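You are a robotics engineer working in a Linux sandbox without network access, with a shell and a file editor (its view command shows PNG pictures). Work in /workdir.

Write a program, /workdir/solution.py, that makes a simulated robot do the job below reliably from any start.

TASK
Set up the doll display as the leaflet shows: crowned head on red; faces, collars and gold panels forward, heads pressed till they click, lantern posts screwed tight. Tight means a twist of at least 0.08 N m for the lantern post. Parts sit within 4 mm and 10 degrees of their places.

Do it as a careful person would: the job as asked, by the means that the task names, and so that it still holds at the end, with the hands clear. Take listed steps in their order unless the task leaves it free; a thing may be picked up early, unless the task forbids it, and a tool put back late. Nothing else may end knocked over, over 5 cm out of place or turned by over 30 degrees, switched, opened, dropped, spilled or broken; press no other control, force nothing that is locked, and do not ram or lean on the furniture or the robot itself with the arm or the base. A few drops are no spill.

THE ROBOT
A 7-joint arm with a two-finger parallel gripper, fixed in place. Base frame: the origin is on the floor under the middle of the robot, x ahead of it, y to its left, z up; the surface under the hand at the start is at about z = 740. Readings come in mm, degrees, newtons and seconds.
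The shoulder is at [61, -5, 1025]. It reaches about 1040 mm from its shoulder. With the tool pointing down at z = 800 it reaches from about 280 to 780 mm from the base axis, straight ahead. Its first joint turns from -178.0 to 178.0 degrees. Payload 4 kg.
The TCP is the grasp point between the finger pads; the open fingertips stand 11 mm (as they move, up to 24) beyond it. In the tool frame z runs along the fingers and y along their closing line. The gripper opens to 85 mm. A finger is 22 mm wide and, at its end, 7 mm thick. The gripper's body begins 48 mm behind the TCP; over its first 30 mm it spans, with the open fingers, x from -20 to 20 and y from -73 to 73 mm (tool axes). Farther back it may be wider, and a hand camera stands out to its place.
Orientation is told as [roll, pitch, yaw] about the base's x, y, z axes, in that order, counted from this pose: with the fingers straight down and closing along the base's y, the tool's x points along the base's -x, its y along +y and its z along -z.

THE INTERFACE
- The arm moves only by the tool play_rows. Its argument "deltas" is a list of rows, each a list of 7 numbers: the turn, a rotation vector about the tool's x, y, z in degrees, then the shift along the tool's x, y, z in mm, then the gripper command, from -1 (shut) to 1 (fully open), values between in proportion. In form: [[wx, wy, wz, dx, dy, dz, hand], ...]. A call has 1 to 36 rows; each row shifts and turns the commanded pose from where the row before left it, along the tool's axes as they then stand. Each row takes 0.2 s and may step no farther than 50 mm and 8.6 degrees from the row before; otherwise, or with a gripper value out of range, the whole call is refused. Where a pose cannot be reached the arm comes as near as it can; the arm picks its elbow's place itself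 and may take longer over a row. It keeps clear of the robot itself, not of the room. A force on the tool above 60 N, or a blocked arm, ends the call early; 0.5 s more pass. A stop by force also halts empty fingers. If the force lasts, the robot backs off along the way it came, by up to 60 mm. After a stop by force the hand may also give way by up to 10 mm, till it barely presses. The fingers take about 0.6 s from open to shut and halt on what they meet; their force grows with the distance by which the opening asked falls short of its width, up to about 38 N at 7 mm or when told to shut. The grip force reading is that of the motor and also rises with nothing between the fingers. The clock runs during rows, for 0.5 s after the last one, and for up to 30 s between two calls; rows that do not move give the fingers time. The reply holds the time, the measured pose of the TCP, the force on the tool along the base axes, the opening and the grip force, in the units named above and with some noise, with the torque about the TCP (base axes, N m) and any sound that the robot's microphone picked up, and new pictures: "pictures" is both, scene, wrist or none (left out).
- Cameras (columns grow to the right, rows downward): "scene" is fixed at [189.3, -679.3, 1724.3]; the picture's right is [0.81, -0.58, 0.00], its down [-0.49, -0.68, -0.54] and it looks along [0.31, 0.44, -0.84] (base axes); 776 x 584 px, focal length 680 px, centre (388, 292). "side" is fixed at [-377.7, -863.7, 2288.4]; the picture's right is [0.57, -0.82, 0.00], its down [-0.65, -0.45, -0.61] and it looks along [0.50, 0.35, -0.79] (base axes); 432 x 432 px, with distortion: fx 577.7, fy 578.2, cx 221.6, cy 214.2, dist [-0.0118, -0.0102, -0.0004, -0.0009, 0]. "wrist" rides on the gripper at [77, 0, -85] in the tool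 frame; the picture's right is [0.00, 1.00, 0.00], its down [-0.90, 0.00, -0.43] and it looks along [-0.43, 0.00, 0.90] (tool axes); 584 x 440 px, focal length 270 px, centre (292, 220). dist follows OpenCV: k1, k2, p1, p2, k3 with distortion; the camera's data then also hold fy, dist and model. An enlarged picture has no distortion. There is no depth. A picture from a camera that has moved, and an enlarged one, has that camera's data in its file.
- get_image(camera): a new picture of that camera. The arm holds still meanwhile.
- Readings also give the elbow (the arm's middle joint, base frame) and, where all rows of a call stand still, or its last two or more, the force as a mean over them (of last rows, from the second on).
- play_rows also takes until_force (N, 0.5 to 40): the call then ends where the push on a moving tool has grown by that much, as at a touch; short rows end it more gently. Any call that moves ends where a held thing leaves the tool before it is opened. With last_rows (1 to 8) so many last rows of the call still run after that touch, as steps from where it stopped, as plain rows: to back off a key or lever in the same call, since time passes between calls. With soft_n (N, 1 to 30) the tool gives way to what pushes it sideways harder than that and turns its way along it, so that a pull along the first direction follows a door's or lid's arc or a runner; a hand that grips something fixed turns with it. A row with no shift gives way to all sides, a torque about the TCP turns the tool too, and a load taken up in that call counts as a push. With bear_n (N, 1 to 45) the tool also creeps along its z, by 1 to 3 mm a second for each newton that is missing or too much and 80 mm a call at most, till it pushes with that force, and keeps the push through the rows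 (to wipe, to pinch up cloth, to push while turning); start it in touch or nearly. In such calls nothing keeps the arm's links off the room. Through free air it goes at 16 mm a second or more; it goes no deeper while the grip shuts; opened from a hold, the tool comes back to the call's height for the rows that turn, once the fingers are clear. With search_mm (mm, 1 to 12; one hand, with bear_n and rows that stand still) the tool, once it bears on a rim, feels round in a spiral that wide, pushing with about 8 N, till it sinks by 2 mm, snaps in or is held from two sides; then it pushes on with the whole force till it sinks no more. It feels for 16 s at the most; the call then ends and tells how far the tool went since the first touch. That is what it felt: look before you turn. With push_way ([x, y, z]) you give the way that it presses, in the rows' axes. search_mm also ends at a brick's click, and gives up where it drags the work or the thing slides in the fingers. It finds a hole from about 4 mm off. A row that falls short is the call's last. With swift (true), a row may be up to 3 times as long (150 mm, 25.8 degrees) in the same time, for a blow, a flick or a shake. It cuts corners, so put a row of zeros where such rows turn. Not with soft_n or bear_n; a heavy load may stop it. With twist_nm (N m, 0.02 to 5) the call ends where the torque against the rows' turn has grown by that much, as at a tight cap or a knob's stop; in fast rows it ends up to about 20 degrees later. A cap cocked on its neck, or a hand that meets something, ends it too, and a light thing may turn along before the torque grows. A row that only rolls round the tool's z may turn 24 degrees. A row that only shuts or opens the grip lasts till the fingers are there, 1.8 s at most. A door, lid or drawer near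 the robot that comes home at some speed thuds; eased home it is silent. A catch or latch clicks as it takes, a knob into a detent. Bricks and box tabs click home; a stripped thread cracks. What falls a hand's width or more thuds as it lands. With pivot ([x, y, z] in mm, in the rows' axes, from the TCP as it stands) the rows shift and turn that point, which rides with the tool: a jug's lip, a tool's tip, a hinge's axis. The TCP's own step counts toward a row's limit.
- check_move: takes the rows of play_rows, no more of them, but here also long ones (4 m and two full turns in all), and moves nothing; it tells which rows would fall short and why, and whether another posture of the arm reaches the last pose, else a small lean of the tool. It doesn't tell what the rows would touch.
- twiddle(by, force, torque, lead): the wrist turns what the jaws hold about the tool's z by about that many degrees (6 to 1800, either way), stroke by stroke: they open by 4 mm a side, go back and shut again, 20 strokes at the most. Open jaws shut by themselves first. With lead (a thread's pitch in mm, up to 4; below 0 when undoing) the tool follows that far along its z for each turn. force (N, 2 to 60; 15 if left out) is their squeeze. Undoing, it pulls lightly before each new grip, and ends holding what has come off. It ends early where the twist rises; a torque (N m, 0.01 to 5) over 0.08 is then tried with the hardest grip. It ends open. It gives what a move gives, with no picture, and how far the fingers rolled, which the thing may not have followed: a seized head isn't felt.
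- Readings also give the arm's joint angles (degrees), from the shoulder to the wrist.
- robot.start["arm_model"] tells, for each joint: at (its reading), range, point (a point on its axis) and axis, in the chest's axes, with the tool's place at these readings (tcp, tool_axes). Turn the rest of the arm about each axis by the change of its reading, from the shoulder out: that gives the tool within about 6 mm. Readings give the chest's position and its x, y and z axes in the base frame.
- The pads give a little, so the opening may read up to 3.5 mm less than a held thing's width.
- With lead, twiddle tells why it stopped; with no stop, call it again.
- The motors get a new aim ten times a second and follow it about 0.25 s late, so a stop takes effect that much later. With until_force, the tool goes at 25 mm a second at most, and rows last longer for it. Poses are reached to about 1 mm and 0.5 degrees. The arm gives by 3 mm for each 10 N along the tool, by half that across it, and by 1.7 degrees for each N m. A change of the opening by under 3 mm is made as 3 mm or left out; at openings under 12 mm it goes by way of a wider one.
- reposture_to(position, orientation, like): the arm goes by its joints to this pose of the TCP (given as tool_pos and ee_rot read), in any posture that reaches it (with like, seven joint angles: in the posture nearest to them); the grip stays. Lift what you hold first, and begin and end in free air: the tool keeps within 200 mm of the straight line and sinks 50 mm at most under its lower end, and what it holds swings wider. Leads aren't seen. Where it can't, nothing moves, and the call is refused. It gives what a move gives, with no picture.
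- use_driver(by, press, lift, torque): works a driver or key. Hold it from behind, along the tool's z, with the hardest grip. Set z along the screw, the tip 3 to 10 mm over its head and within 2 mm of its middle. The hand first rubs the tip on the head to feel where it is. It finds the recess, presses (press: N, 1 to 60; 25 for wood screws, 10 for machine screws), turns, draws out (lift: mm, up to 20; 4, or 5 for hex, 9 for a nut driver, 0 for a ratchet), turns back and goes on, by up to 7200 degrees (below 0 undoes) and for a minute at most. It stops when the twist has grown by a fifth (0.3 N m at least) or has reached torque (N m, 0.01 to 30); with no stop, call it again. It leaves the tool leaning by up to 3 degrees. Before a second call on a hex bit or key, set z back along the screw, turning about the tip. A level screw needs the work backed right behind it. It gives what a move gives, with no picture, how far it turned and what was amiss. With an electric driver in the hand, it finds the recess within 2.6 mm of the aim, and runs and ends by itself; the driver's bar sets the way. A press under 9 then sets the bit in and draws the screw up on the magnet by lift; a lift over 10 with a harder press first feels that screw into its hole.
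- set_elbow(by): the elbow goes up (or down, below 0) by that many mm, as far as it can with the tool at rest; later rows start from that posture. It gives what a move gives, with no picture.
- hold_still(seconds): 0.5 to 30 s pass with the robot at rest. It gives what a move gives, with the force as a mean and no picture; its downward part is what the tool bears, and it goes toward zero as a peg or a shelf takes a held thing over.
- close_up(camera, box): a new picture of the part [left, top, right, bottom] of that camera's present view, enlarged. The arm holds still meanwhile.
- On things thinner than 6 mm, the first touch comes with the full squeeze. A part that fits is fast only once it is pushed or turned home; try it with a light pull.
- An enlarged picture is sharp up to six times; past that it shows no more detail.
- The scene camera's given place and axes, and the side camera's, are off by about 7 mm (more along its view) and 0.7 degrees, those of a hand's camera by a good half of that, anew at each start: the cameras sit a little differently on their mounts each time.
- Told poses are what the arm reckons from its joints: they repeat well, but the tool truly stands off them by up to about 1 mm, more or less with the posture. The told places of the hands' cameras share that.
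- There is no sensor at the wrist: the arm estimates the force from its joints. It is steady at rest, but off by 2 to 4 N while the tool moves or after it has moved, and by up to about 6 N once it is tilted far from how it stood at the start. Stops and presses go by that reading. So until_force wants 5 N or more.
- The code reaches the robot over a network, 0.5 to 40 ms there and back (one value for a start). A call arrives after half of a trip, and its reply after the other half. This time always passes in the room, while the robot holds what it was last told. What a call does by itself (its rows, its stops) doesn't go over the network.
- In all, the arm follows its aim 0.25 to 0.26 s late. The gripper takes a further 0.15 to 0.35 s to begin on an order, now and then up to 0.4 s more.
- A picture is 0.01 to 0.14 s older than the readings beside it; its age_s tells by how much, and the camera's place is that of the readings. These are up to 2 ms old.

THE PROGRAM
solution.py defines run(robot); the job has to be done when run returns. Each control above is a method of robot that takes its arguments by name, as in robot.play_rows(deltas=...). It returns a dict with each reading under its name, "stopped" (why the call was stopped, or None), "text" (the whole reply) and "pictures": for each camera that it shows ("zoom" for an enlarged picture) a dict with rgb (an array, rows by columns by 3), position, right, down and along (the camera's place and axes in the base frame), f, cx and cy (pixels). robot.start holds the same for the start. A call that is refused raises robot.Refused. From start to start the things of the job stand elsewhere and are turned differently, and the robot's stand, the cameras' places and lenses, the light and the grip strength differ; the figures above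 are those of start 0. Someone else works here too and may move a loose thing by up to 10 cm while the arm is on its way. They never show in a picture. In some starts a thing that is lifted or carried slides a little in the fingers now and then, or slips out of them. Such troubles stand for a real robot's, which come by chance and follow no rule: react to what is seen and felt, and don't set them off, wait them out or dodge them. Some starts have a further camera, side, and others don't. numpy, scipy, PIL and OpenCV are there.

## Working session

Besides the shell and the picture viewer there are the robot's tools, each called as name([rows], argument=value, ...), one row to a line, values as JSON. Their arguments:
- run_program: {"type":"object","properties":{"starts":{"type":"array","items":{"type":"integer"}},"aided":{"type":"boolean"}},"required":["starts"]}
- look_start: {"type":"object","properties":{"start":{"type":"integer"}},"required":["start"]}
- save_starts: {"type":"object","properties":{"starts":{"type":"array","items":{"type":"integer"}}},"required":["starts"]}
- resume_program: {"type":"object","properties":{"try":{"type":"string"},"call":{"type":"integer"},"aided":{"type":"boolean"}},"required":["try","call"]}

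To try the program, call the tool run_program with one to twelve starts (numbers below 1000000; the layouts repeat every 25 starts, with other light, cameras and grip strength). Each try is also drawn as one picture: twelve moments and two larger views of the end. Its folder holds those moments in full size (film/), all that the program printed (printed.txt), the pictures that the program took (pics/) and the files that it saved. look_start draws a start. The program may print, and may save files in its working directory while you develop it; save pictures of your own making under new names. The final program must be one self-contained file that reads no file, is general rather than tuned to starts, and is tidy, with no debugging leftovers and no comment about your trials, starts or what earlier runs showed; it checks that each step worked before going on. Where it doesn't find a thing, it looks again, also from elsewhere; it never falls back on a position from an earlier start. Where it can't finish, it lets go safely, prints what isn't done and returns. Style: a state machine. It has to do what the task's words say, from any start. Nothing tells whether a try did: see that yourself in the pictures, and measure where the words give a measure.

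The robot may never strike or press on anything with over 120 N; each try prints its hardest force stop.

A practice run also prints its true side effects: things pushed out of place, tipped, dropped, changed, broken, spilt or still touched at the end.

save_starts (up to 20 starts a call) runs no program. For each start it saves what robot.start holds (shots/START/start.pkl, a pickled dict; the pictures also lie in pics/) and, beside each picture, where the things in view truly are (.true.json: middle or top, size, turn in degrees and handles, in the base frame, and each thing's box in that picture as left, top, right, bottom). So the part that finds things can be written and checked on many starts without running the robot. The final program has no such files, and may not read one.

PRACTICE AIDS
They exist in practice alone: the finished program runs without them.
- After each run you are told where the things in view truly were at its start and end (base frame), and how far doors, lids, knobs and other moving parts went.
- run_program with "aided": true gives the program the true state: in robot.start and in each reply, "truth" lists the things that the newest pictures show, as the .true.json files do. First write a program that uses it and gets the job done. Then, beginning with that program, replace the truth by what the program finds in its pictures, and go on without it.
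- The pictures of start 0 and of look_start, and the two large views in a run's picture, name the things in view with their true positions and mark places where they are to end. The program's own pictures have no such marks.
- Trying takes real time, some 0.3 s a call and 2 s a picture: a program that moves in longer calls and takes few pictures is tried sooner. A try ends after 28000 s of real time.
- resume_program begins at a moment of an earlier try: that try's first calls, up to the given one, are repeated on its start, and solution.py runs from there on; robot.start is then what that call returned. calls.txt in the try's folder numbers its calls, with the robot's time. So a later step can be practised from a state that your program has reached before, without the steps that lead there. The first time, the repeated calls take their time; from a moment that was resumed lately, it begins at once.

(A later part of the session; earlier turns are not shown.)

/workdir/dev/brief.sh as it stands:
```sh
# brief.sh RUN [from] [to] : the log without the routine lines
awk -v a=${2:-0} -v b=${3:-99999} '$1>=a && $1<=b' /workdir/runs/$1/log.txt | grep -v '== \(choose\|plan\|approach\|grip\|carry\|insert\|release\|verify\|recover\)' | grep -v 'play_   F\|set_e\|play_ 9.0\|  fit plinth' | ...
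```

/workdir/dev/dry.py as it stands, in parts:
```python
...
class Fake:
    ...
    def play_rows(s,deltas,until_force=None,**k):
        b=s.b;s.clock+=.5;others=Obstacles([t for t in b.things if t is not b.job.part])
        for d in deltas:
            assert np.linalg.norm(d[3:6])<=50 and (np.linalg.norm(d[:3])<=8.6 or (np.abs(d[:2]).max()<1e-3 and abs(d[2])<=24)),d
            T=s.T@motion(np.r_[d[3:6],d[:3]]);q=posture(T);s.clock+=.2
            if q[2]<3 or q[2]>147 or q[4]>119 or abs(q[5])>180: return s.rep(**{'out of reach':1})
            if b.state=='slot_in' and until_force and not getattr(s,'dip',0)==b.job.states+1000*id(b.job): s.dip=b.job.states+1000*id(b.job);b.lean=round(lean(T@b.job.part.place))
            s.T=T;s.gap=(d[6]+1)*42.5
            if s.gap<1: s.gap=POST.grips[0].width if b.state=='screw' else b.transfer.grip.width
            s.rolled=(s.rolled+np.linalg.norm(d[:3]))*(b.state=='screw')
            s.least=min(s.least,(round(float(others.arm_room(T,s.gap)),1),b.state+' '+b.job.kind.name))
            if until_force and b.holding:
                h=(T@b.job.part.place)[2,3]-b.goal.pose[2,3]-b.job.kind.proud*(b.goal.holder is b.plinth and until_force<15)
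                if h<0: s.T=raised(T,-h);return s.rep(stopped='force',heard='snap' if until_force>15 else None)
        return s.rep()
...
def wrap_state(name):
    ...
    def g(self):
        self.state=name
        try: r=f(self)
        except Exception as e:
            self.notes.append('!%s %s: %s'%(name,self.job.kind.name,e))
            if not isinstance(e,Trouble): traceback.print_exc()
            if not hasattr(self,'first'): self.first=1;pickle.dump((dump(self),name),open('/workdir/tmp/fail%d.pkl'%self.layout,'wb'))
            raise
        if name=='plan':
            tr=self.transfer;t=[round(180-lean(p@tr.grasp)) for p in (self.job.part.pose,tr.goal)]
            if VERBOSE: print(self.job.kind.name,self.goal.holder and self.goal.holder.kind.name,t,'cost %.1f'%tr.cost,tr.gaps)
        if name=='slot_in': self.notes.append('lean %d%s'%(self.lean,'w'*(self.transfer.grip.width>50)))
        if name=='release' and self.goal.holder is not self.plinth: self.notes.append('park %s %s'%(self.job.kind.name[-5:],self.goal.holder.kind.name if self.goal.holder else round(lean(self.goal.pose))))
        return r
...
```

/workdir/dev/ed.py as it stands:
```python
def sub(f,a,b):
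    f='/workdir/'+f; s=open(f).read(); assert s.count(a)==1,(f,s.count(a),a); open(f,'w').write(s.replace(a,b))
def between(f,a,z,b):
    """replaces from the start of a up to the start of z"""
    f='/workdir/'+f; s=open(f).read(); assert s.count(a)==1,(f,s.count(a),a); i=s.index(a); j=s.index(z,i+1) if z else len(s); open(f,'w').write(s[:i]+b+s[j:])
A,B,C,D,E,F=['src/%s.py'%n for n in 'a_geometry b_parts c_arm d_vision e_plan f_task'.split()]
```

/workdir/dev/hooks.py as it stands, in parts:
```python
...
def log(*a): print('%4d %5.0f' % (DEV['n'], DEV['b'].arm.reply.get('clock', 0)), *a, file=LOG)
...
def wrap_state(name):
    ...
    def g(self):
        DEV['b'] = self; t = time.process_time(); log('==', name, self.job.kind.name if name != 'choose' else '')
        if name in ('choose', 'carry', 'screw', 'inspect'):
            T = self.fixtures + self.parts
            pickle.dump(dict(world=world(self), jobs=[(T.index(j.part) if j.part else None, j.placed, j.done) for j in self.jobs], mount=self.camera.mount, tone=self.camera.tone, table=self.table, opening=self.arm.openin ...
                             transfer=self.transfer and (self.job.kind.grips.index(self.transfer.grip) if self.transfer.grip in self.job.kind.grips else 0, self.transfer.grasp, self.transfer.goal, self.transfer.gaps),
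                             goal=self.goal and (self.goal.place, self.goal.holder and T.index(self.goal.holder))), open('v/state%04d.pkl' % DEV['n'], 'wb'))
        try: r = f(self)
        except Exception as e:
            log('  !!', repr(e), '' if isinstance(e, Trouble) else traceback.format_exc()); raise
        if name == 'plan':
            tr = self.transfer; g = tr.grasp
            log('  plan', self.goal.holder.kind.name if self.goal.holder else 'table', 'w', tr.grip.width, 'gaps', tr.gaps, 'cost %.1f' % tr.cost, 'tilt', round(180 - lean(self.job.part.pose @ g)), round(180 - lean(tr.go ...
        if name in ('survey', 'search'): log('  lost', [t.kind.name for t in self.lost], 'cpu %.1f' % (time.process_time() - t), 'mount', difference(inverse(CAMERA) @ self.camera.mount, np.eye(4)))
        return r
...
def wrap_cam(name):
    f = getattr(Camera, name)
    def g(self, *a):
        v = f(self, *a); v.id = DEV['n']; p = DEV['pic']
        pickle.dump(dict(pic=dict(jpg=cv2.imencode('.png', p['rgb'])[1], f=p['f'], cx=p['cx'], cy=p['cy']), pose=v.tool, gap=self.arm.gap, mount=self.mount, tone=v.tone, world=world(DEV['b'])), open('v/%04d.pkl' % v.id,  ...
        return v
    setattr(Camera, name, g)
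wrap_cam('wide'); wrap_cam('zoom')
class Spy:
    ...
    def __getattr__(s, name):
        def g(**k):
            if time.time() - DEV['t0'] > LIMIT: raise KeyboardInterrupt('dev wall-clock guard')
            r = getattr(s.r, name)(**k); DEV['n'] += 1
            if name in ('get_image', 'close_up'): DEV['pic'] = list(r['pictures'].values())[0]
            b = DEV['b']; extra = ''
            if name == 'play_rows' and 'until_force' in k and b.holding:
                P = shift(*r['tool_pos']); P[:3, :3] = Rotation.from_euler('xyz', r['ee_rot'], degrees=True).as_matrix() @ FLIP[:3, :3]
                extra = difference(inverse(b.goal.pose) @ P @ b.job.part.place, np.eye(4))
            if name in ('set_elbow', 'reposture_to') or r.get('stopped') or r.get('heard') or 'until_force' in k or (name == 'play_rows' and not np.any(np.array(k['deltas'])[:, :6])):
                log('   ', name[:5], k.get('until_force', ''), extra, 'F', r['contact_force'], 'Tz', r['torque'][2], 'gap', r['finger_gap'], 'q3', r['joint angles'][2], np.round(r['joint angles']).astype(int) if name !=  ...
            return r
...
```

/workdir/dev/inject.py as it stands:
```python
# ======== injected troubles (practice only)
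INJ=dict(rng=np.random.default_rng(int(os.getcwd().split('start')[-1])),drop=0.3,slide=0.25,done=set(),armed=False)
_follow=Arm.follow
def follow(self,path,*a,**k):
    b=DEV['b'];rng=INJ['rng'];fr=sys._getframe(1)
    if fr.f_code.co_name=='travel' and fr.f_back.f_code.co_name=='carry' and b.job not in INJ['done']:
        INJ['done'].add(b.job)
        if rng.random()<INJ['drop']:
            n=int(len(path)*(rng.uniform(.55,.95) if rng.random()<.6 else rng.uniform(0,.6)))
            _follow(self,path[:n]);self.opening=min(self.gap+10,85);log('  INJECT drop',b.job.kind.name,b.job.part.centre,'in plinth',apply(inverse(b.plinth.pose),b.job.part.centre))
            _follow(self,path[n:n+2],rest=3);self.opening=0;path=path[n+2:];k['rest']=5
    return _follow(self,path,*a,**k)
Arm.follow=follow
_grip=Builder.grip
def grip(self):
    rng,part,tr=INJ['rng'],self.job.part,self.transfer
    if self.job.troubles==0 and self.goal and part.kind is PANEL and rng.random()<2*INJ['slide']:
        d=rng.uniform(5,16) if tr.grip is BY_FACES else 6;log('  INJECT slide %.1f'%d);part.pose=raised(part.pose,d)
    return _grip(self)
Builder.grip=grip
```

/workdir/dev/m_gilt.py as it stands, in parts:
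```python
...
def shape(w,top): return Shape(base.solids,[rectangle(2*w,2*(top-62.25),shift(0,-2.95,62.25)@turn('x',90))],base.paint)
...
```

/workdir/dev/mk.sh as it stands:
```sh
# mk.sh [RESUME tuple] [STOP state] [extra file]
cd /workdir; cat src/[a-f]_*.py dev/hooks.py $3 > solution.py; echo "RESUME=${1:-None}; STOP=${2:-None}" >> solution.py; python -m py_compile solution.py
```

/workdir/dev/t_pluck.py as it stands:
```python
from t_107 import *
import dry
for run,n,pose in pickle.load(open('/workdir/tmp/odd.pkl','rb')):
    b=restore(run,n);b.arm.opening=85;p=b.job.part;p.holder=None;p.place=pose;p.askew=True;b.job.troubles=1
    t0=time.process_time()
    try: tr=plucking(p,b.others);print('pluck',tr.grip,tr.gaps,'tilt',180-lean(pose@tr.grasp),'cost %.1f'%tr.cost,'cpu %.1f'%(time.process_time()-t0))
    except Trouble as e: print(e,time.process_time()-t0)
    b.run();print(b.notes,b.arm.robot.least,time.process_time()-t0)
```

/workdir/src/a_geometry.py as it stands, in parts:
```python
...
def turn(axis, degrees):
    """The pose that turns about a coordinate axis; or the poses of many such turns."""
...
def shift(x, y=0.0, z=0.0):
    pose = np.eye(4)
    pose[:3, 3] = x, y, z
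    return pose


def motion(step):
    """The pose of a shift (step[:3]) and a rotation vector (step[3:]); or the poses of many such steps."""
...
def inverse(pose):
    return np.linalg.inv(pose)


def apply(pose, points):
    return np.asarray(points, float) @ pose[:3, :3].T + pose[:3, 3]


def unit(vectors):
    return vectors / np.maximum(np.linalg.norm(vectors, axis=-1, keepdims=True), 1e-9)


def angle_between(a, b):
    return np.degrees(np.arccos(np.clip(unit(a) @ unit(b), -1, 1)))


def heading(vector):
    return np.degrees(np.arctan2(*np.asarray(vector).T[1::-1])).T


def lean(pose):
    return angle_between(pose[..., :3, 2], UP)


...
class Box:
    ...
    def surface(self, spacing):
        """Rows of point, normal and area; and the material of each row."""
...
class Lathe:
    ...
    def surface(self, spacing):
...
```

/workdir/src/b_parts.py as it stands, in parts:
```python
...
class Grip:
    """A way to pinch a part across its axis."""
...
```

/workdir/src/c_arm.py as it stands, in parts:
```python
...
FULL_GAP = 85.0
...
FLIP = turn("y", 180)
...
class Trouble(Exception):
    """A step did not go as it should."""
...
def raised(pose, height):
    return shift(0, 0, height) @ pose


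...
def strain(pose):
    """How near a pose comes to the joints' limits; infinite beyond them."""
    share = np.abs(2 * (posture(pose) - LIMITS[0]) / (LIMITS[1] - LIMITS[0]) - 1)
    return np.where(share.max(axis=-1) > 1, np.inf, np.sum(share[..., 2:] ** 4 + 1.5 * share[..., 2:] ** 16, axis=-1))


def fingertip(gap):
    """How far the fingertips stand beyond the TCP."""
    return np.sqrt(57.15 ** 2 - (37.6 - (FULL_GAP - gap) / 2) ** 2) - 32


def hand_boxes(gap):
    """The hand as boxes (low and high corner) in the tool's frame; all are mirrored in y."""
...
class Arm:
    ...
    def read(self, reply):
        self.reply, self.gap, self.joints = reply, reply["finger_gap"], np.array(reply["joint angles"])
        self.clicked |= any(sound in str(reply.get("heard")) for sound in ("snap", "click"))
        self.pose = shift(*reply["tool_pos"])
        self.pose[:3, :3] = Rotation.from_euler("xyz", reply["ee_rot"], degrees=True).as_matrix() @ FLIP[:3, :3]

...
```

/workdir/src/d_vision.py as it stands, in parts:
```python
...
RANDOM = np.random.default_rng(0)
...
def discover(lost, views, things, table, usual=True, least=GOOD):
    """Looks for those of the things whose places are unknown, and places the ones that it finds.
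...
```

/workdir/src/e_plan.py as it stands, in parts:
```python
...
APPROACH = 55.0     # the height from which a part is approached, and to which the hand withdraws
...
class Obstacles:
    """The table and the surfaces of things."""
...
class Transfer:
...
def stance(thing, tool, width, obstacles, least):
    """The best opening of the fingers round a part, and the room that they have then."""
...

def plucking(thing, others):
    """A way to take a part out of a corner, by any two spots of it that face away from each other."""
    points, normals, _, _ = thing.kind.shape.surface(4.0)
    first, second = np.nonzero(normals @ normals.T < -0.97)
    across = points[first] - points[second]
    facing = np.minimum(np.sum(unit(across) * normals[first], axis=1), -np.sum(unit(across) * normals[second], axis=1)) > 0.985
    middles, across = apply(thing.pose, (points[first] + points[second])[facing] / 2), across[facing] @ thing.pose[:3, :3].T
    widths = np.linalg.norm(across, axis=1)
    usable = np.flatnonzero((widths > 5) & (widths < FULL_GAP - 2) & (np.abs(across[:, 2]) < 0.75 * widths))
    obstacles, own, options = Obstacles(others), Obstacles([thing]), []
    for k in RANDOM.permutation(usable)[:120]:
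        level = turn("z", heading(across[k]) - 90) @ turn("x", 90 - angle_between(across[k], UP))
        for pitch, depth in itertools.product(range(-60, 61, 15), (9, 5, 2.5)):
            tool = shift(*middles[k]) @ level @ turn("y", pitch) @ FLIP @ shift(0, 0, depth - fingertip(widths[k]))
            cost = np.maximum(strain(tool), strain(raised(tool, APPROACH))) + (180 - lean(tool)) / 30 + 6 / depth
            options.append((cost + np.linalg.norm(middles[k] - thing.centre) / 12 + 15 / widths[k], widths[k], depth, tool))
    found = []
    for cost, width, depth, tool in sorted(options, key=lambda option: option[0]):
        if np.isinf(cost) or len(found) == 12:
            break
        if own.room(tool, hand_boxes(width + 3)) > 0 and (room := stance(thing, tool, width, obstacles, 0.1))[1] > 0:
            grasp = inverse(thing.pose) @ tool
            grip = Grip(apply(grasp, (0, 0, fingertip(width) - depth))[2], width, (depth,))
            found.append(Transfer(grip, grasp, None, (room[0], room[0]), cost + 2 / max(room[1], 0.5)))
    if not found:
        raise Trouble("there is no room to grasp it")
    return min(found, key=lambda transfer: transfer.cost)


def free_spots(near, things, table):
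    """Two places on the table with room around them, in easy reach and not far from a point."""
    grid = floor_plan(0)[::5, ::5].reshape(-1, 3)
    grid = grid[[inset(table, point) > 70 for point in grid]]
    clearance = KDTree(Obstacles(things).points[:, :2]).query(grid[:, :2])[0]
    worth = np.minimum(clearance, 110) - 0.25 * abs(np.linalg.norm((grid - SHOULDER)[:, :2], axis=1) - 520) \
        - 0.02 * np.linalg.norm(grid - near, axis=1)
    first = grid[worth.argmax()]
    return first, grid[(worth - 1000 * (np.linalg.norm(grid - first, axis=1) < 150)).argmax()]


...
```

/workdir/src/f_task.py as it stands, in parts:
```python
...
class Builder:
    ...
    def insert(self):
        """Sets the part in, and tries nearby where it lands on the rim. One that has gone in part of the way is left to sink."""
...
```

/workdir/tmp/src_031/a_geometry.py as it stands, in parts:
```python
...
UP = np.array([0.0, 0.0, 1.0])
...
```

```bash
cd /workdir && cat > tmp/e5.py <<'E'
import sys; sys.path.insert(0,'dev')
from ed import *
between(E,'def plucking(','def free_spots(','''def pinches(thing):
    """The middles and the spans of pairs of spots on a part that face away from each other."""
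    points, normals, _, _ = thing.kind.shape.surface(2.0 if thing.kind.shape.radius < 40 else 4.0)
    first, second = np.nonzero(normals @ normals.T < -0.98)
    facing = np.sum(unit(points[first] - points[second]) * normals[first], axis=1) > 0.995
    ends = apply(thing.pose, points[[first[facing], second[facing]]])
    middles, spans = ends.mean(axis=0), ends[0] - ends[1]
    _, distinct = np.unique(np.c_[(middles - thing.centre) / 7, 6 * unit(spans)].round(), axis=0, return_index=True)
    distinct = distinct[(np.abs(unit(spans[distinct])[:, 2]) < 0.75) & (np.linalg.norm(spans[distinct], axis=1) < FULL_GAP - 2)]
    return [(middles[k], spans[k]) for k in RANDOM.permutation(distinct)[:250]]


def plucking(thing, others):
    """A way just to take a part out of a corner."""
    pitches, depths = np.reshape(np.meshgrid(np.arange(-60, 61, 12), (9, 5, 2.5)), (2, -1))
    obstacles, own, options, found = Obstacles(others), Obstacles([thing]), [], []
    for middle, span in pinches(thing):
        width, level = np.linalg.norm(span), turn("z", heading(span) - 90) @ turn("x", 90 - angle_between(span, UP))
        tools = shift(*middle) @ level @ turn("y", pitches) @ FLIP @ motion(np.outer(depths - fingertip(width), np.eye(6)[2]))
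        costs = np.maximum(strain(tools), strain(raised(tools, APPROACH))) + (180 - lean(tools)) / 30 + 6 / depths
        options += zip(costs + np.linalg.norm(middle - thing.centre) / 12 + 15 / width, itertools.repeat(width), depths, tools)
    for cost, width, depth, tool in sorted(options, key=lambda option: option[0]):
        if len(found) < 12 and np.isfinite(cost) and own.room(tool, hand_boxes(width + 3)) > 0:
            gap, room = stance(thing, tool, width, obstacles, 0.1)
            if room > 0:
                grasp = inverse(thing.pose) @ tool
                grip = Grip(apply(grasp, (0, 0, fingertip(width) - depth))[2], width, (depth,))
                found.append(Transfer(grip, grasp, None, (gap, gap), cost + 2 / max(room, 0.5)))
    if not found:
        raise Trouble("there is no room to grasp it")
    return min(found, key=lambda transfer: transfer.cost)


''')
s=open('dev/dry.py').read()
s=s.replace("        if name=='plan':\n            tr=","        if name=='plan' and (self.goal is None or r==self.put_down): self.notes.append('put_down' if self.holding else 'pluck')\n        elif name=='plan':\n            tr=")
s=s.replace("if until_force and b.holding:","if until_force and b.holding and b.state!='put_down':")
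open('dev/dry.py','w').write(s)
s=open('dev/hooks.py').read()
s=s.replace("        if name == 'plan':\n","        if name == 'plan' and (self.goal is None or r == self.put_down): log('  plan', 'put_down' if self.holding else 'pluck', self.transfer.grip, self.transfer.gaps, 'cpu %.1f' % (time.process_time() - t))\n        elif name == 'plan':\n")
s=s.replace("'until_force' in k and b.holding:","'until_force' in k and b.holding and b.goal:")
s=s.replace("log('  lost', [t.kind.name for t in self.lost],","log('  lost', [t.kind.name for t in self.lost], 'askew', [t.kind.name for t in self.things if t.askew],")
s=s.replace("wrap_cam('wide')","_disc = discover\ndef discover(lost, views, *a):\n    _disc(lost, views, *a)\n    for t in lost:\n        if t.known and DEV['b'].set_up: log('  found', t.kind.name, t.centre, 'lean %.0f' % lean(t.pose), 'askew' * t.askew, [v.id for v in views][-3:])\nwrap_cam('wide')")
open('dev/hooks.py','w').write(s)
E
python tmp/e5.py; cd dev;  V=1 python t_pluck.py | cut -c1-320 | grep -v "^\(lantern\|screen\|green\|pink\|blue\|red\)"
```

```text
pluck Grip(height=np.float64(21.099999999999998), width=np.float64(42.3745740307959), depths=(np.float64(2.5),), yaws=(), pitches=(0, 135), cants=(0,), cost=0) (np.float64(49.3745740307959), np.float64(49.3745740307959)) tilt 33.44196079678801 cost 6.4 cpu 2.0
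crowned head None [39, 31] cost 1.5 (np.float64(77.90658033940885), np.float64(77.90658033940885))
crowned head plinth [31, 60] cost 9.3 (51.4, 51.4)
The display is set up.
['pluck', 'park  head 90', 'lean 5w', 'lean 5', 'lean 5'] (0.7, 'grip crowned head') 12.993558387999999
pluck Grip(height=np.float64(10.274999999999949), width=np.float64(69.68422077486407), depths=(np.float64(9.0),), yaws=(), pitches=(0, 135), cants=(0,), cost=0) (85.0, 85.0) tilt 19.820571601404822 cost 2.6 cpu 0.2
mat plinth [26, 30] cost 6.4 (60.6, 69.6)
capped head plinth [40, 53] cost 6.4 (51.4, 51.4)
crowned head plinth [28, 60] cost 6.0 (42.4, 51.4)
The display is set up.
['lean 5', 'lean 5', 'lean 5'] (1.6, 'grip mat') 3.586558869000001
```

```bash
cd /workdir
bash dev/mk.sh None None dev/inject.py
```

```text
(no output)
```

run_program(starts=[307,315,317,321,323,300,303,309], aided=true)

```text
start 307: the program ran to its end; ended at 960 s after 561 calls; force stops 0; side effects: none; picture: runs/032_start307/film.png
truly, at the start (base frame, mm): doll plinth middle [645.0, 107.0, 768.0], turned -17.0 degrees; screen panel middle [591.0, 337.0, 806.0], turned -96.0 degrees; screen panel middle [641.0, 332.0, 806.0], turned -96.0 degrees; screen panel middle [690.0, 326.0, 806.0], turned -96.0 degrees; rush mat middle [435.0, 346.0, 747.0], turned 16.0 degrees; blue doll body middle [582.0, 500.0, 761.0], turned -59.0 degrees; tree tub middle [545.0, -375.0, 753.0], turned -61.0 degrees; green toy tree middle [646.0, -319.0, 775.0], turned 115.0 degrees; lantern globe middle [732.0, -325.0, 757.0], turned 14.0 degrees; rush mat middle [467.0, 472.0, 747.0], turned 70.0 degrees; red doll body middle [407.0, 218.0, 761.0], turned -15.0 degrees; tree tub middle [422.0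, -339.0, 753.0], turned -125.0 degrees; pink toy tree middle [428.0, -110.0, 775.0], turned 153.0 degrees; lantern globe middle [421.0, -211.0, 757.0], turned 178.0 degrees; capped doll head middle [730.0, -244.0, 754.0], turned 91.0 degrees; lantern post middle [517.0, -222.0, 752.0], turned -127.0 degrees
truly, at the end (base frame, mm): doll plinth middle [643.0, 109.0, 768.0], turned -18.0 degrees; screen panel middle [591.0, 337.0, 806.0], turned -96.0 degrees; screen panel middle [641.0, 332.0, 806.0], turned -96.0 degrees; screen panel middle [690.0, 326.0, 806.0], turned -96.0 degrees; rush mat middle [686.0, 104.0, 771.0], turned -19.0 degrees; blue doll body middle [442.0, 363.0, 761.0], turned 12.0 degrees; tree tub middle [547.0, 78.0, 777.0], turned -11.0 degrees; green toy tree middle [646.0, -319.0, 775.0], turned 115.0 degrees; lantern globe middle [732.0, -325.0, 757.0], turned 14.0 degrees; rush mat middle [606.0, 129.0, 771.0], turned -18.0 degrees; red doll body middle [407.0, 218.0, 761.0], turned -15.0 degrees; tree tub middle [702.0, 26.0, 777.0], turned -76.0 degrees; pink toy tree middle [428.0, -110.0, 775.0], turned 153.0 degrees; lantern globe middle [421.0, -211.0, 757.0], turned 178.0 degrees; capped doll head middle [730.0, -244.0, 754.0], turned 91.0 degrees; lantern post middle [767.0, 59.0, 806.0], turned -108.0 degrees
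the lantern post has been moved
mat: the fingers did not close on it as they should
mat: it slipped out of the fingers
blue body: it slipped out of the fingers
Not done: blue body, red body, capped head, crowned head, lantern globe, lantern globe, green tree, pink tree, screen panel, screen panel, screen panel

start 315: the program ran to its end; ended at 992 s after 648 calls; force stops 0; side effects: none; picture: runs/032_start315/film.png
truly, at the start (base frame, mm): doll plinth middle [719.0, -21.0, 768.0], turned -156.0 degrees; screen panel middle [663.0, 203.0, 806.0], turned -72.0 degrees; screen panel middle [710.0, 219.0, 806.0], turned -72.0 degrees; screen panel middle [757.0, 235.0, 806.0], turned -72.0 degrees; rush mat middle [420.0, -155.0, 747.0], turned 9.0 degrees; blue doll body middle [423.0, 131.0, 761.0], turned 46.0 degrees; tree tub middle [652.0, -458.0, 753.0], turned 71.0 degrees; green toy tree middle [504.0, -222.0, 775.0], turned 38.0 degrees; lantern globe middle [498.0, 27.0, 757.0], turned 93.0 degrees; rush mat middle [525.0, 385.0, 747.0], turned 17.0 degrees; red doll body middle [480.0, 232.0, 761.0], turned 77.0 degrees; tree tub middle [447.0, -429.0, 753.0], turned -176.0 degrees; pink toy tree middle [648.0, -214.0, 775.0], turned 45.0 degrees; lantern globe middle [414.0, -30.0, 757.0], turned 134.0 degrees; capped doll head middle [335.0, -326.0, 754.0], turned -140.0 degrees; lantern post middle [524.0, -423.0, 752.0], turned 71.0 degrees
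truly, at the end (base frame, mm): doll plinth middle [720.0, -19.0, 768.0], turned -157.0 degrees; screen panel middle [663.0, 203.0, 806.0], turned -72.0 degrees; screen panel middle [710.0, 219.0, 806.0], turned -72.0 degrees; screen panel middle [757.0, 235.0, 806.0], turned -72.0 degrees; rush mat middle [684.0, -43.0, 771.0], turned 23.0 degrees; blue doll body middle [761.0, -10.0, 799.0], turned -158.0 degrees; tree tub middle [771.0, 68.0, 777.0], turned 115.0 degrees; green toy tree middle [504.0, -222.0, 775.0], turned 38.0 degrees; lantern globe middle [498.0, 27.0, 757.0], turned 93.0 degrees; rush mat middle [762.0, -10.0, 771.0], turned 23.0 degrees; red doll body middle [500.0, 285.0, 763.0], turned -24.0 degrees; tree tub middle [620.0, 4.0, 777.0], turned -124.0 degrees; pink toy tree middle [648.0, -214.0, 775.0], turned 45.0 degrees; lantern globe middle [414.0, -30.0, 757.0], turned 134.0 degrees; capped doll head middle [335.0, -326.0, 754.0], turned -140.0 degrees; lantern post middle [839.0, 40.0, 806.0], turned -134.0 degrees
blue body: it slipped out of the fingers
red body: it slipped out of the fingers
Not done: red body, capped head, crowned head, lantern globe, lantern globe, green tree, pink tree, screen panel, screen panel, screen panel

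start 317: the program ran to its end; ended at 1682 s after 1197 calls; force stops 0; side effects: hd shade1 on the floor; picture: runs/032_start317/film.png
truly, at the start (base frame, mm): doll plinth middle [618.0, 72.0, 768.0], turned -95.0 degrees; screen panel middle [575.0, 328.0, 806.0], turned -97.0 degrees; screen panel middle [625.0, 322.0, 806.0], turned -97.0 degrees; screen panel middle [674.0, 316.0, 806.0], turned -97.0 degrees; rush mat middle [422.0, 482.0, 747.0], turned 137.0 degrees; blue doll body middle [415.0, 241.0, 761.0], turned 108.0 degrees; tree tub middle [437.0, -307.0, 753.0], turned -132.0 degrees; green toy tree middle [675.0, -323.0, 775.0], turned -118.0 degrees; lantern globe middle [475.0, -395.0, 757.0], turned -140.0 degrees; rush mat middle [841.0, 117.0, 747.0], turned -101.0 degrees; red doll body middle [423.0, 4.0, 761.0], turned 19.0 degrees; tree tub middle [511.0, -137.0, 753.0], turned -78.0 degrees; pink toy tree middle [412.0, -68.0, 775.0], turned 177.0 degrees; lantern globe middle [495.0, -220.0, 757.0], turned -100.0 degrees; capped doll head middle [538.0, -303.0, 754.0], turned -143.0 degrees; lantern post middle [414.0, -170.0, 752.0], turned -124.0 degrees
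truly, at the end (base frame, mm): doll plinth middle [617.0, 72.0, 768.0], turned -95.0 degrees; screen panel middle [575.0, 328.0, 806.0], turned -97.0 degrees; screen panel middle [625.0, 322.0, 806.0], turned -97.0 degrees; screen panel middle [674.0, 316.0, 806.0], turned -97.0 degrees; rush mat middle [622.0, 30.0, 771.0], turned 85.0 degrees; blue doll body middle [628.0, 113.0, 799.0], turned -95.0 degrees; tree tub middle [564.0, 159.0, 777.0], turned 179.0 degrees; green toy tree middle [675.0, -323.0, 775.0], turned -118.0 degrees; lantern globe middle [621.0, 206.0, 845.0], turned -75.0 degrees; rush mat middle [629.0, 114.0, 771.0], turned -95.0 degrees; red doll body middle [622.0, 29.0, 799.0], turned -94.0 degrees; tree tub middle [550.0, -4.0, 777.0], turned -14.0 degrees; pink toy tree middle [412.0, -68.0, 775.0], turned 177.0 degrees; lantern globe middle [67.0, -2137.0, 21.0], turned -30.0 degrees; capped doll head middle [629.0, 114.0, 840.0], turned -95.0 degrees; lantern post middle [598.0, -60.0, 806.0], turned 89.0 degrees
tub: it slipped out of the fingers
tub: it slipped out of the fingers
the tub has been moved
tub: it slipped out of the fingers
lantern post: it slipped out of the fingers
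red body: it slipped out of the fingers
the red body has been moved
lantern globe: it slipped out of the fingers
lantern globe: it or the plinth was not found
lantern globe: it or the plinth was not found
lantern globe: it or the plinth was not found
lantern globe: it or the plinth was not found
lantern globe: it or the plinth was not found
lantern globe: it or the plinth was not found
lantern globe: it or the plinth was not found
lantern globe: it or the plinth was not found
lantern globe: it or the plinth was not found
Not done: lantern globe, green tree, pink tree, screen panel, screen panel, screen panel

start 321: the program ran to its end; ended at 916 s after 556 calls; force stops 0; side effects: none; picture: runs/032_start321/film.png
truly, at the start (base frame, mm): doll plinth middle [764.0, 40.0, 768.0], turned -156.0 degrees; screen panel middle [519.0, 271.0, 806.0], turned -76.0 degrees; screen panel middle [567.0, 283.0, 806.0], turned -76.0 degrees; screen panel middle [616.0, 295.0, 806.0], turned -76.0 degrees; rush mat middle [741.0, 242.0, 747.0], turned 135.0 degrees; blue doll body middle [403.0, 291.0, 761.0], turned -11.0 degrees; tree tub middle [543.0, 113.0, 753.0], turned -83.0 degrees; green toy tree middle [745.0, -168.0, 775.0], turned 25.0 degrees; lantern globe middle [526.0, -33.0, 757.0], turned -60.0 degrees; rush mat middle [479.0, 419.0, 747.0], turned -61.0 degrees; red doll body middle [426.0, 110.0, 761.0], turned 160.0 degrees; tree tub middle [534.0, -111.0, 753.0], turned 4.0 degrees; pink toy tree middle [602.0, -166.0, 775.0], turned -60.0 degrees; lantern globe middle [427.0, -26.0, 757.0], turned -32.0 degrees; capped doll head middle [484.0, -185.0, 754.0], turned -47.0 degrees; lantern post middle [532.0, -281.0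, 752.0], turned 30.0 degrees
truly, at the end (base frame, mm): doll plinth middle [763.0, 40.0, 768.0], turned -157.0 degrees; screen panel middle [519.0, 271.0, 806.0], turned -76.0 degrees; screen panel middle [567.0, 283.0, 806.0], turned -76.0 degrees; screen panel middle [616.0, 295.0, 806.0], turned -76.0 degrees; rush mat middle [805.0, 49.0, 771.0], turned -157.0 degrees; blue doll body middle [805.0, 49.0, 799.0], turned -157.0 degrees; tree tub middle [815.0, 128.0, 777.0], turned -154.0 degrees; green toy tree middle [745.0, -168.0, 775.0], turned 25.0 degrees; lantern globe middle [526.0, -33.0, 757.0], turned -60.0 degrees; rush mat middle [727.0, 16.0, 771.0], turned -157.0 degrees; red doll body middle [424.0, -372.0, 763.0], turned -59.0 degrees; tree tub middle [664.0, 63.0, 777.0], turned 23.0 degrees; pink toy tree middle [602.0, -166.0, 775.0], turned -60.0 degrees; lantern globe middle [427.0, -26.0, 757.0], turned -32.0 degrees; capped doll head middle [484.0, -185.0, 754.0], turned -47.0 degrees; lantern post middle [638.0, -5.0, 806.0], turned -97.0 degrees
red body: it slipped out of the fingers
Not done: red body, capped head, crowned head, lantern globe, lantern globe, green tree, pink tree, screen panel, screen panel, screen panel

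start 323: the program ran to its end; ended at 1394 s after 988 calls; force stops 0; side effects: none; picture: runs/032_start323/film.png
truly, at the start (base frame, mm): doll plinth middle [598.0, 63.0, 768.0], turned -91.0 degrees; screen panel middle [673.0, 302.0, 806.0], turned -77.0 degrees; screen panel middle [721.0, 313.0, 806.0], turned -77.0 degrees; screen panel middle [770.0, 324.0, 806.0], turned -77.0 degrees; rush mat middle [537.0, 303.0, 747.0], turned -125.0 degrees; blue doll body middle [511.0, 531.0, 761.0], turned 109.0 degrees; tree tub middle [486.0, -246.0, 753.0], turned -89.0 degrees; green toy tree middle [458.0, 46.0, 775.0], turned -176.0 degrees; lantern globe middle [379.0, 24.0, 757.0], turned -44.0 degrees; rush mat middle [418.0, 137.0, 747.0], turned 153.0 degrees; red doll body middle [566.0, 416.0, 761.0], turned 101.0 degrees; tree tub middle [432.0, -132.0, 753.0], turned 7.0 degrees; pink toy tree middle [764.0, -37.0, 775.0], turned -18.0 degrees; lantern globe middle [550.0, -314.0, 757.0], turned 150.0 degrees; capped doll head middle [725.0, -264.0, 754.0], turned 50.0 degrees; lantern post middle [395.0, -244.0, 751.0], turned 142.0 degrees
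truly, at the end (base frame, mm): doll plinth middle [597.0, 63.0, 768.0], turned -91.0 degrees; screen panel middle [673.0, 302.0, 806.0], turned -77.0 degrees; screen panel middle [721.0, 313.0, 806.0], turned -77.0 degrees; screen panel middle [462.0, 341.0, 743.0], turned 120.0 degrees; rush mat middle [606.0, 105.0, 771.0], turned -91.0 degrees; blue doll body middle [605.0, 105.0, 799.0], turned -91.0 degrees; tree tub middle [537.0, 146.0, 777.0], turned -33.0 degrees; green toy tree middle [537.0, 146.0, 809.0], turned 68.0 degrees; lantern globe middle [587.0, -70.0, 845.0], turned -89.0 degrees; rush mat middle [605.0, 21.0, 771.0], turned -91.0 degrees; red doll body middle [605.0, 21.0, 799.0], turned -91.0 degrees; tree tub middle [536.0, -19.0, 777.0], turned 23.0 degrees; pink toy tree middle [536.0, -18.0, 809.0], turned -25.0 degrees; lantern globe middle [591.0, 195.0, 845.0], turned -138.0 degrees; capped doll head middle [605.0, 105.0, 840.0], turned -91.0 degrees; lantern post middle [591.0, 196.0, 806.0], turned -144.0 degrees
tub: it slipped out of the fingers
lantern post: it slipped out of the fingers
the lantern post has been moved
mat: it slipped out of the fingers
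mat: it slipped out of the fingers
blue body: it slipped out of the fingers
green tree: it does not sit in its place
the screen panel has been moved
screen panel: the fingers did not close on it as they should
screen panel: it slipped out of the fingers
Not done: screen panel, screen panel, screen panel

start 300: the program ran to its end; ended at 1340 s after 922 calls; force stops 0; side effects: none; picture: runs/032_start300/film.png
truly, at the start (base frame, mm): doll plinth middle [561.0, -25.0, 768.0], turned -93.0 degrees; screen panel middle [524.0, 215.0, 806.0], turned -91.0 degrees; screen panel middle [574.0, 215.0, 806.0], turned -91.0 degrees; screen panel middle [624.0, 214.0, 806.0], turned -91.0 degrees; rush mat middle [399.0, -148.0, 747.0], turned -124.0 degrees; blue doll body middle [461.0, 369.0, 761.0], turned -107.0 degrees; tree tub middle [471.0, -246.0, 753.0], turned -126.0 degrees; green toy tree middle [642.0, -446.0, 775.0], turned 40.0 degrees; lantern globe middle [743.0, -135.0, 757.0], turned 59.0 degrees; rush mat middle [373.0, 174.0, 747.0], turned -149.0 degrees; red doll body middle [612.0, 368.0, 761.0], turned -112.0 degrees; tree tub middle [379.0, -289.0, 753.0], turned -85.0 degrees; pink toy tree middle [413.0, -52.0, 775.0], turned 61.0 degrees; lantern globe middle [341.0, -32.0, 757.0], turned -2.0 degrees; capped doll head middle [447.0, -441.0, 754.0], turned 18.0 degrees; lantern post middle [643.0, -355.0, 752.0], turned 171.0 degrees
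truly, at the end (base frame, mm): doll plinth middle [564.0, -25.0, 768.0], turned -93.0 degrees; screen panel middle [525.0, 215.0, 806.0], turned -91.0 degrees; screen panel middle [422.0, -381.0, 743.0], turned -150.0 degrees; screen panel middle [624.0, 60.0, 826.0], turned -73.0 degrees; rush mat middle [574.0, 16.0, 771.0], turned -93.0 degrees; blue doll body middle [574.0, 17.0, 799.0], turned -93.0 degrees; tree tub middle [508.0, 60.0, 777.0], turned -93.0 degrees; green toy tree middle [508.0, 60.0, 809.0], turned 163.0 degrees; lantern globe middle [563.0, 108.0, 845.0], turned 126.0 degrees; rush mat middle [570.0, -67.0, 771.0], turned 87.0 degrees; red doll body middle [569.0, -68.0, 799.0], turned -93.0 degrees; tree tub middle [500.0, -104.0, 777.0], turned -49.0 degrees; pink toy tree middle [508.0, -115.0, 803.0], turned -133.0 degrees; lantern globe middle [549.0, -158.0, 845.0], turned 38.0 degrees; capped doll head middle [574.0, 17.0, 840.0], turned -93.0 degrees; lantern post middle [562.0, 108.0, 806.0], turned -66.0 degrees
lantern post: it slipped out of the fingers
capped head: it slipped out of the fingers
capped head: it slipped out of the fingers
capped head: there is no room to grasp it
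capped head: there is no room to grasp it
capped head: there is no room to grasp it
capped head: there is no room to grasp it
capped head: there is no room to grasp it
capped head: there is no room to grasp it
capped head: there is no room to grasp it
the lantern globe has been moved
pink tree: it slipped out of the fingers
pink tree: it does not sit in its place
pink tree: it does not sit in its place
pink tree: it does not sit in its place
screen panel: it slipped out of the fingers
Not done: screen panel, screen panel

start 303: the program ran to its end; ended at 106 s after 54 calls; force stops 0; side effects: none; picture: runs/032_start303/film.png
truly, at the start (base frame, mm): doll plinth middle [412.0, 379.0, 768.0], turned -44.0 degrees; screen panel middle [199.0, 545.0, 806.0], turned -23.0 degrees; screen panel middle [218.0, 591.0, 806.0], turned -23.0 degrees; screen panel middle [237.0, 637.0, 806.0], turned -23.0 degrees; rush mat middle [538.0, 615.0, 747.0], turned 108.0 degrees; blue doll body middle [254.0, 310.0, 761.0], turned 166.0 degrees; tree tub middle [604.0, -41.0, 753.0], turned 4.0 degrees; green toy tree middle [709.0, 116.0, 775.0], turned 100.0 degrees; lantern globe middle [494.0, 37.0, 757.0], turned -153.0 degrees; rush mat middle [57.0, 557.0, 747.0], turned 45.0 degrees; red doll body middle [185.0, 404.0, 761.0], turned 122.0 degrees; tree tub middle [336.0, 141.0, 753.0], turned 73.0 degrees; pink toy tree middle [646.0, 338.0, 775.0], turned -167.0 degrees; lantern globe middle [285.0, 218.0, 757.0], turned -78.0 degrees; capped doll head middle [509.0, 183.0, 754.0], turned 111.0 degrees; lantern post middle [401.0, 195.0, 752.0], turned 163.0 degrees
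truly, at the end (base frame, mm): doll plinth middle [412.0, 379.0, 768.0], turned -44.0 degrees; screen panel middle [199.0, 545.0, 806.0], turned -23.0 degrees; screen panel middle [218.0, 591.0, 806.0], turned -23.0 degrees; screen panel middle [237.0, 637.0, 806.0], turned -23.0 degrees; rush mat middle [538.0, 615.0, 747.0], turned 108.0 degrees; blue doll body middle [254.0, 310.0, 761.0], turned 166.0 degrees; tree tub middle [364.0, 360.0, 777.0], turned 42.0 degrees; green toy tree middle [709.0, 116.0, 775.0], turned 100.0 degrees; lantern globe middle [494.0, 37.0, 757.0], turned -153.0 degrees; rush mat middle [57.0, 557.0, 747.0], turned 45.0 degrees; red doll body middle [185.0, 404.0, 761.0], turned 122.0 degrees; tree tub middle [336.0, 141.0, 753.0], turned 73.0 degrees; pink toy tree middle [646.0, 338.0, 775.0], turned -167.0 degrees; lantern globe middle [285.0, 218.0, 757.0], turned -78.0 degrees; capped doll head middle [509.0, 183.0, 754.0], turned 111.0 degrees; lantern post middle [401.0, 195.0, 752.0], turned 163.0 degrees
tub: it slipped out of the fingers
tub: there is no room to grasp it
tub: there is no room to grasp it
tub: there is no room to grasp it
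tub: there is no room to grasp it
tub: there is no room to grasp it
tub: there is no room to grasp it
tub: there is no room to grasp it
tub: there is no room to grasp it
tub: there is no room to grasp it
Not done: tub, tub, lantern post, lantern post, mat, mat, blue body, red body, capped head, crowned head, lantern globe, lantern globe, green tree, pink tree, screen panel, screen panel, screen panel

start 309: the program ran to its end; ended at 1269 s after 888 calls; force stops 0; side effects: none; picture: runs/032_start309/film.png
truly, at the start (base frame, mm): doll plinth middle [549.0, 46.0, 768.0], turned -7.0 degrees; screen panel middle [680.0, 278.0, 806.0], turned -96.0 degrees; screen panel middle [730.0, 273.0, 806.0], turned -96.0 degrees; screen panel middle [780.0, 268.0, 806.0], turned -96.0 degrees; rush mat middle [493.0, 270.0, 747.0], turned -49.0 degrees; blue doll body middle [522.0, 421.0, 761.0], turned -154.0 degrees; tree tub middle [744.0, -105.0, 753.0], turned -7.0 degrees; green toy tree middle [759.0, 143.0, 775.0], turned 108.0 degrees; lantern globe middle [395.0, -293.0, 757.0], turned -134.0 degrees; rush mat middle [678.0, 402.0, 747.0], turned 143.0 degrees; red doll body middle [403.0, 228.0, 761.0], turned -97.0 degrees; tree tub middle [538.0, -108.0, 753.0], turned 102.0 degrees; pink toy tree middle [658.0, -284.0, 775.0], turned 47.0 degrees; lantern globe middle [423.0, -123.0, 757.0], turned 36.0 degrees; capped doll head middle [632.0, -350.0, 754.0], turned 175.0 degrees; lantern post middle [739.0, -293.0, 752.0], turned 44.0 degrees
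truly, at the end (base frame, mm): doll plinth middle [547.0, 46.0, 768.0], turned -8.0 degrees; screen panel middle [680.0, 278.0, 806.0], turned -96.0 degrees; screen panel middle [390.0, 347.0, 743.0], turned -43.0 degrees; screen panel middle [642.0, 89.0, 826.0], turned -28.0 degrees; rush mat middle [590.0, 48.0, 771.0], turned 172.0 degrees; blue doll body middle [507.0, 60.0, 799.0], turned -14.0 degrees; tree tub middle [458.0, -2.0, 777.0], turned -107.0 degrees; green toy tree middle [458.0, -3.0, 809.0], turned 17.0 degrees; lantern globe middle [415.0, 56.0, 845.0], turned -88.0 degrees; rush mat middle [506.0, 60.0, 771.0], turned -8.0 degrees; red doll body middle [590.0, 48.0, 799.0], turned -8.0 degrees; tree tub middle [620.0, -25.0, 777.0], turned 113.0 degrees; pink toy tree middle [621.0, -25.0, 809.0], turned 65.0 degrees; lantern globe middle [677.0, 20.0, 845.0], turned 130.0 degrees; capped doll head middle [507.0, 60.0, 840.0], turned -7.0 degrees; lantern post middle [414.0, 57.0, 806.0], turned -41.0 degrees
the tub has been moved
tub: it slipped out of the fingers
lantern post: it slipped out of the fingers
the mat has been moved
mat: it slipped out of the fingers
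capped head: it slipped out of the fingers
crowned head: it slipped out of the fingers
screen panel: it slipped out of the fingers
screen panel: it slipped out of the fingers
Not done: screen panel, screen panel
```

```bash
cd /workdir
for s in 307 315 321; do echo "--- $s"; n=$(grep "INJECT drop .* body" runs/032_start$s/log.txt | tail -1 | awk '{print $1}'); bash dev/brief.sh 032_start$s $n | head -22; done
```

```text
--- 307
 370 619 INJECT drop blue body [616.4 158. 923.5] in plinth [-41.2 38. 159.5]
 372 622 !! Trouble('it slipped out of the fingers') 
 373 624 == search blue body
 380 632 found blue body [620.9 159.9 786.2] lean 169 askew [376, 378, 380]
 380 632 lost [] askew ['blue body'] cpu 3.2 mount [-1.7 3.8 -1. 0.3 -0.3 0.4]
 380 632 plan table w 51.8 gaps (73.8, 73.8) cost 12.3 tilt 48 46 cpu 0.5
 382 642 best_fit blue body q=0.69 [0.7 0.9 0.3 -1.1 2.2 -5.3]
 383 642 pinpoint blue body q=0.74 [3.6 -2.2 -1.4 -12.6 29.9 -99.5]
 383 642 plan table w 51.8 gaps (73.8, 73.8) cost 6.4 tilt 23 48 cpu 0.7
 385 649 best_fit blue body q=0.57 [-2. -0.2 0.4 -2. -2.3 -1.5]
 386 649 pinpoint blue body q=0.68 [-1.5 0.8 0.1 -20.8 29.7 -126.4]
 386 649 plan pluck Grip(height=np.float64(13.04982245934654), width=np.float64(51.45241470756397), depths=(np.float64(9.0),), yaw
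 388 656 best_fit blue body q=0.83 [0.3 -1.2 -0.8 2.2 3.1 -0.7]
 389 656 pinpoint blue body q=0.86 [-0.1 -1.9 -1.4 -5.5 24.7 -73.4]
 389 656 plan pluck Grip(height=np.float64(12.925808754593596), width=np.float64(51.548470492681346), depths=(np.float64(9.0),), y
 392 659 best_fit blue body q=0.69 [-0.7 -0.5 0.3 3.3 -1.5 -2.9]
 393 659 pinpoint blue body q=0.74 [-2.9 -3. -1.1 9.4 -32.8 36.1]
 393 659 plan pluck Grip(height=np.float64(17.31171251963334), width=np.float64(51.46855741483899), depths=(np.float64(9.0),), yaw
 395 666 best_fit blue body q=0.74 [3.2 7.6 0.9 -27.5 10.8 3.9]
 396 666 pinpoint blue body q=0.8 [-0.1 1.1 0.6 -1.4 -3.1 31.4]
 396 666 plan pluck Grip(height=np.float64(12.388455729252533), width=np.float64(51.49046163134245), depths=(np.float64(9.0),), ya
 399 673 best_fit blue body q=0.82 [0. 0.2 -0.2 1.2 0.9 2.1]
--- 315
 380 636 INJECT drop red body [672.7 -8.9 836.2] in plinth [38.2 -26.3 72.2]
 382 639 !! Trouble('it slipped out of the fingers') 
 383 640 == search red body
 399 659 found red body [637.8 68.8 764.4] lean 99 askew [393, 396, 399]
 399 659 lost [] askew ['red body'] cpu 9.3 mount [-1.8 -1.6 -2.9 -0.2 -0.2 -0.1]
 399 659 plan table w 51.8 gaps (73.8, 73.8) cost 1.2 tilt 12 3 cpu 0.3
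 401 668 best_fit red body q=0.69 [-0.7 0.9 -0.8 1.2 0.3 -0.9]
 402 668 pinpoint red body q=0.88 [0.1 0 1.6 90.4 -150.1 -39. ]
 402 668 plan pluck Grip(height=np.float64(17.02628644766656), width=np.float64(51.84986690516091), depths=(np.float64(9.0),), yaw
 405 672 best_fit red body q=0.82 [0.7 0.4 -0.5 -0.7 1.4 0 ]
 406 672 pinpoint red body q=0.87 [0.1 -0.1 0 -0.8 -0.5 -0.9]
 411 678 plan put_down Grip(height=np.float64(17.02628644766656), width=np.float64(51.84986690516091), depths=(np.float64(9.0),), 
 411 678 == put_down red body
 413 684 7.0 F [0.4, -0.4, 0.9] gap 51.6 
 415 690 == search red body
 432 709 found red body [511.9 290.7 763.9] lean 125 askew [426, 429, 432]
 432 709 lost [] askew ['red body'] cpu 7.9 mount [-1.8 -1.6 -2.9 -0.2 -0.2 -0.1]
 432 709 plan table w 51.8 gaps (73.8, 73.8) cost 7.4 tilt 35 31 cpu 0.5
 434 714 best_fit red body q=0.68 [0.3 0.7 -1.1 -0.7 0 0.1]
 435 714 pinpoint red body q=0.91 [0. -0.4 -0.5 -55. -79.2 69. ]
 435 714 plan pluck Grip(height=np.float64(15.848064815019146), width=np.float64(52.30328668405256), depths=(np.float64(9.0),), ya
 438 720 best_fit red body q=0.7 [-1.4 0.1 -1.2 0.3 0.3 0 ]
--- 321
 385 619 INJECT drop red body [714.3 26.3 836.5] in plinth [50.3 -7.8 72.5]
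 387 622 !! Trouble('it slipped out of the fingers') 
 388 624 == search red body
 395 631 found red body [727.5 16.5 785.6] lean 180 [391, 393, 395]
 395 631 lost [] askew [] cpu 3.5 mount [-1.5 -1.9 4.7 -0.2 -0.2 0 ]
 395 631 plan table w 51.8 gaps (73.8, 73.8) cost 7.5 tilt 45 47 cpu 0.7
 398 642 best_fit red body q=0.8 [-0. 0.8 0 0 0 2.9]
 399 642 pinpoint red body q=0.77 [0. -0.5 0 0 0 -9.4]
 399 642 plan table w 51.8 gaps (73.8, 73.8) cost 7.0 tilt 45 47 cpu 1.0
 401 645 best_fit red body q=0.78 [0.5 -0.3 0 0 0 2.5]
 402 645 pinpoint red body q=0.84 [-0.3 0 0 0 0 6.1]
 402 645 plan table w 51.8 gaps (73.8, 73.8) cost 8.1 tilt 45 49 cpu 1.0
 405 656 best_fit red body q=0.75 [-0.4 1.4 0 0 0 1. ]
 406 656 pinpoint red body q=0.74 [0. -0.9 0 0 0 -120. ]
 406 656 plan pluck Grip(height=np.float64(11.74870676749529), width=np.float64(51.458039548255826), depths=(np.float64(9.0),), ya
 408 663 best_fit red body q=0.7 [1.4 -1.8 0 0 0 -1.9]
 409 663 pinpoint red body q=0.71 [-0.7 0.2 0 0 0 125.3]
 409 663 plan table w 51.8 gaps (73.8, 73.8) cost 8.5 tilt 45 49 cpu 0.7
 412 671 best_fit red body q=0.74 [-0.7 1.2 0 0 0 -3.2]
 413 671 pinpoint red body q=0.75 [0.1 -0.3 0 0 0 -120.2]
 413 671 plan pluck Grip(height=np.float64(11.748706767495191), width=np.float64(51.45803954825576), depths=(np.float64(9.0),), ya
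 415 677 best_fit red body q=0.74 [-2.4 1.2 0 0 0 -0.4]
```

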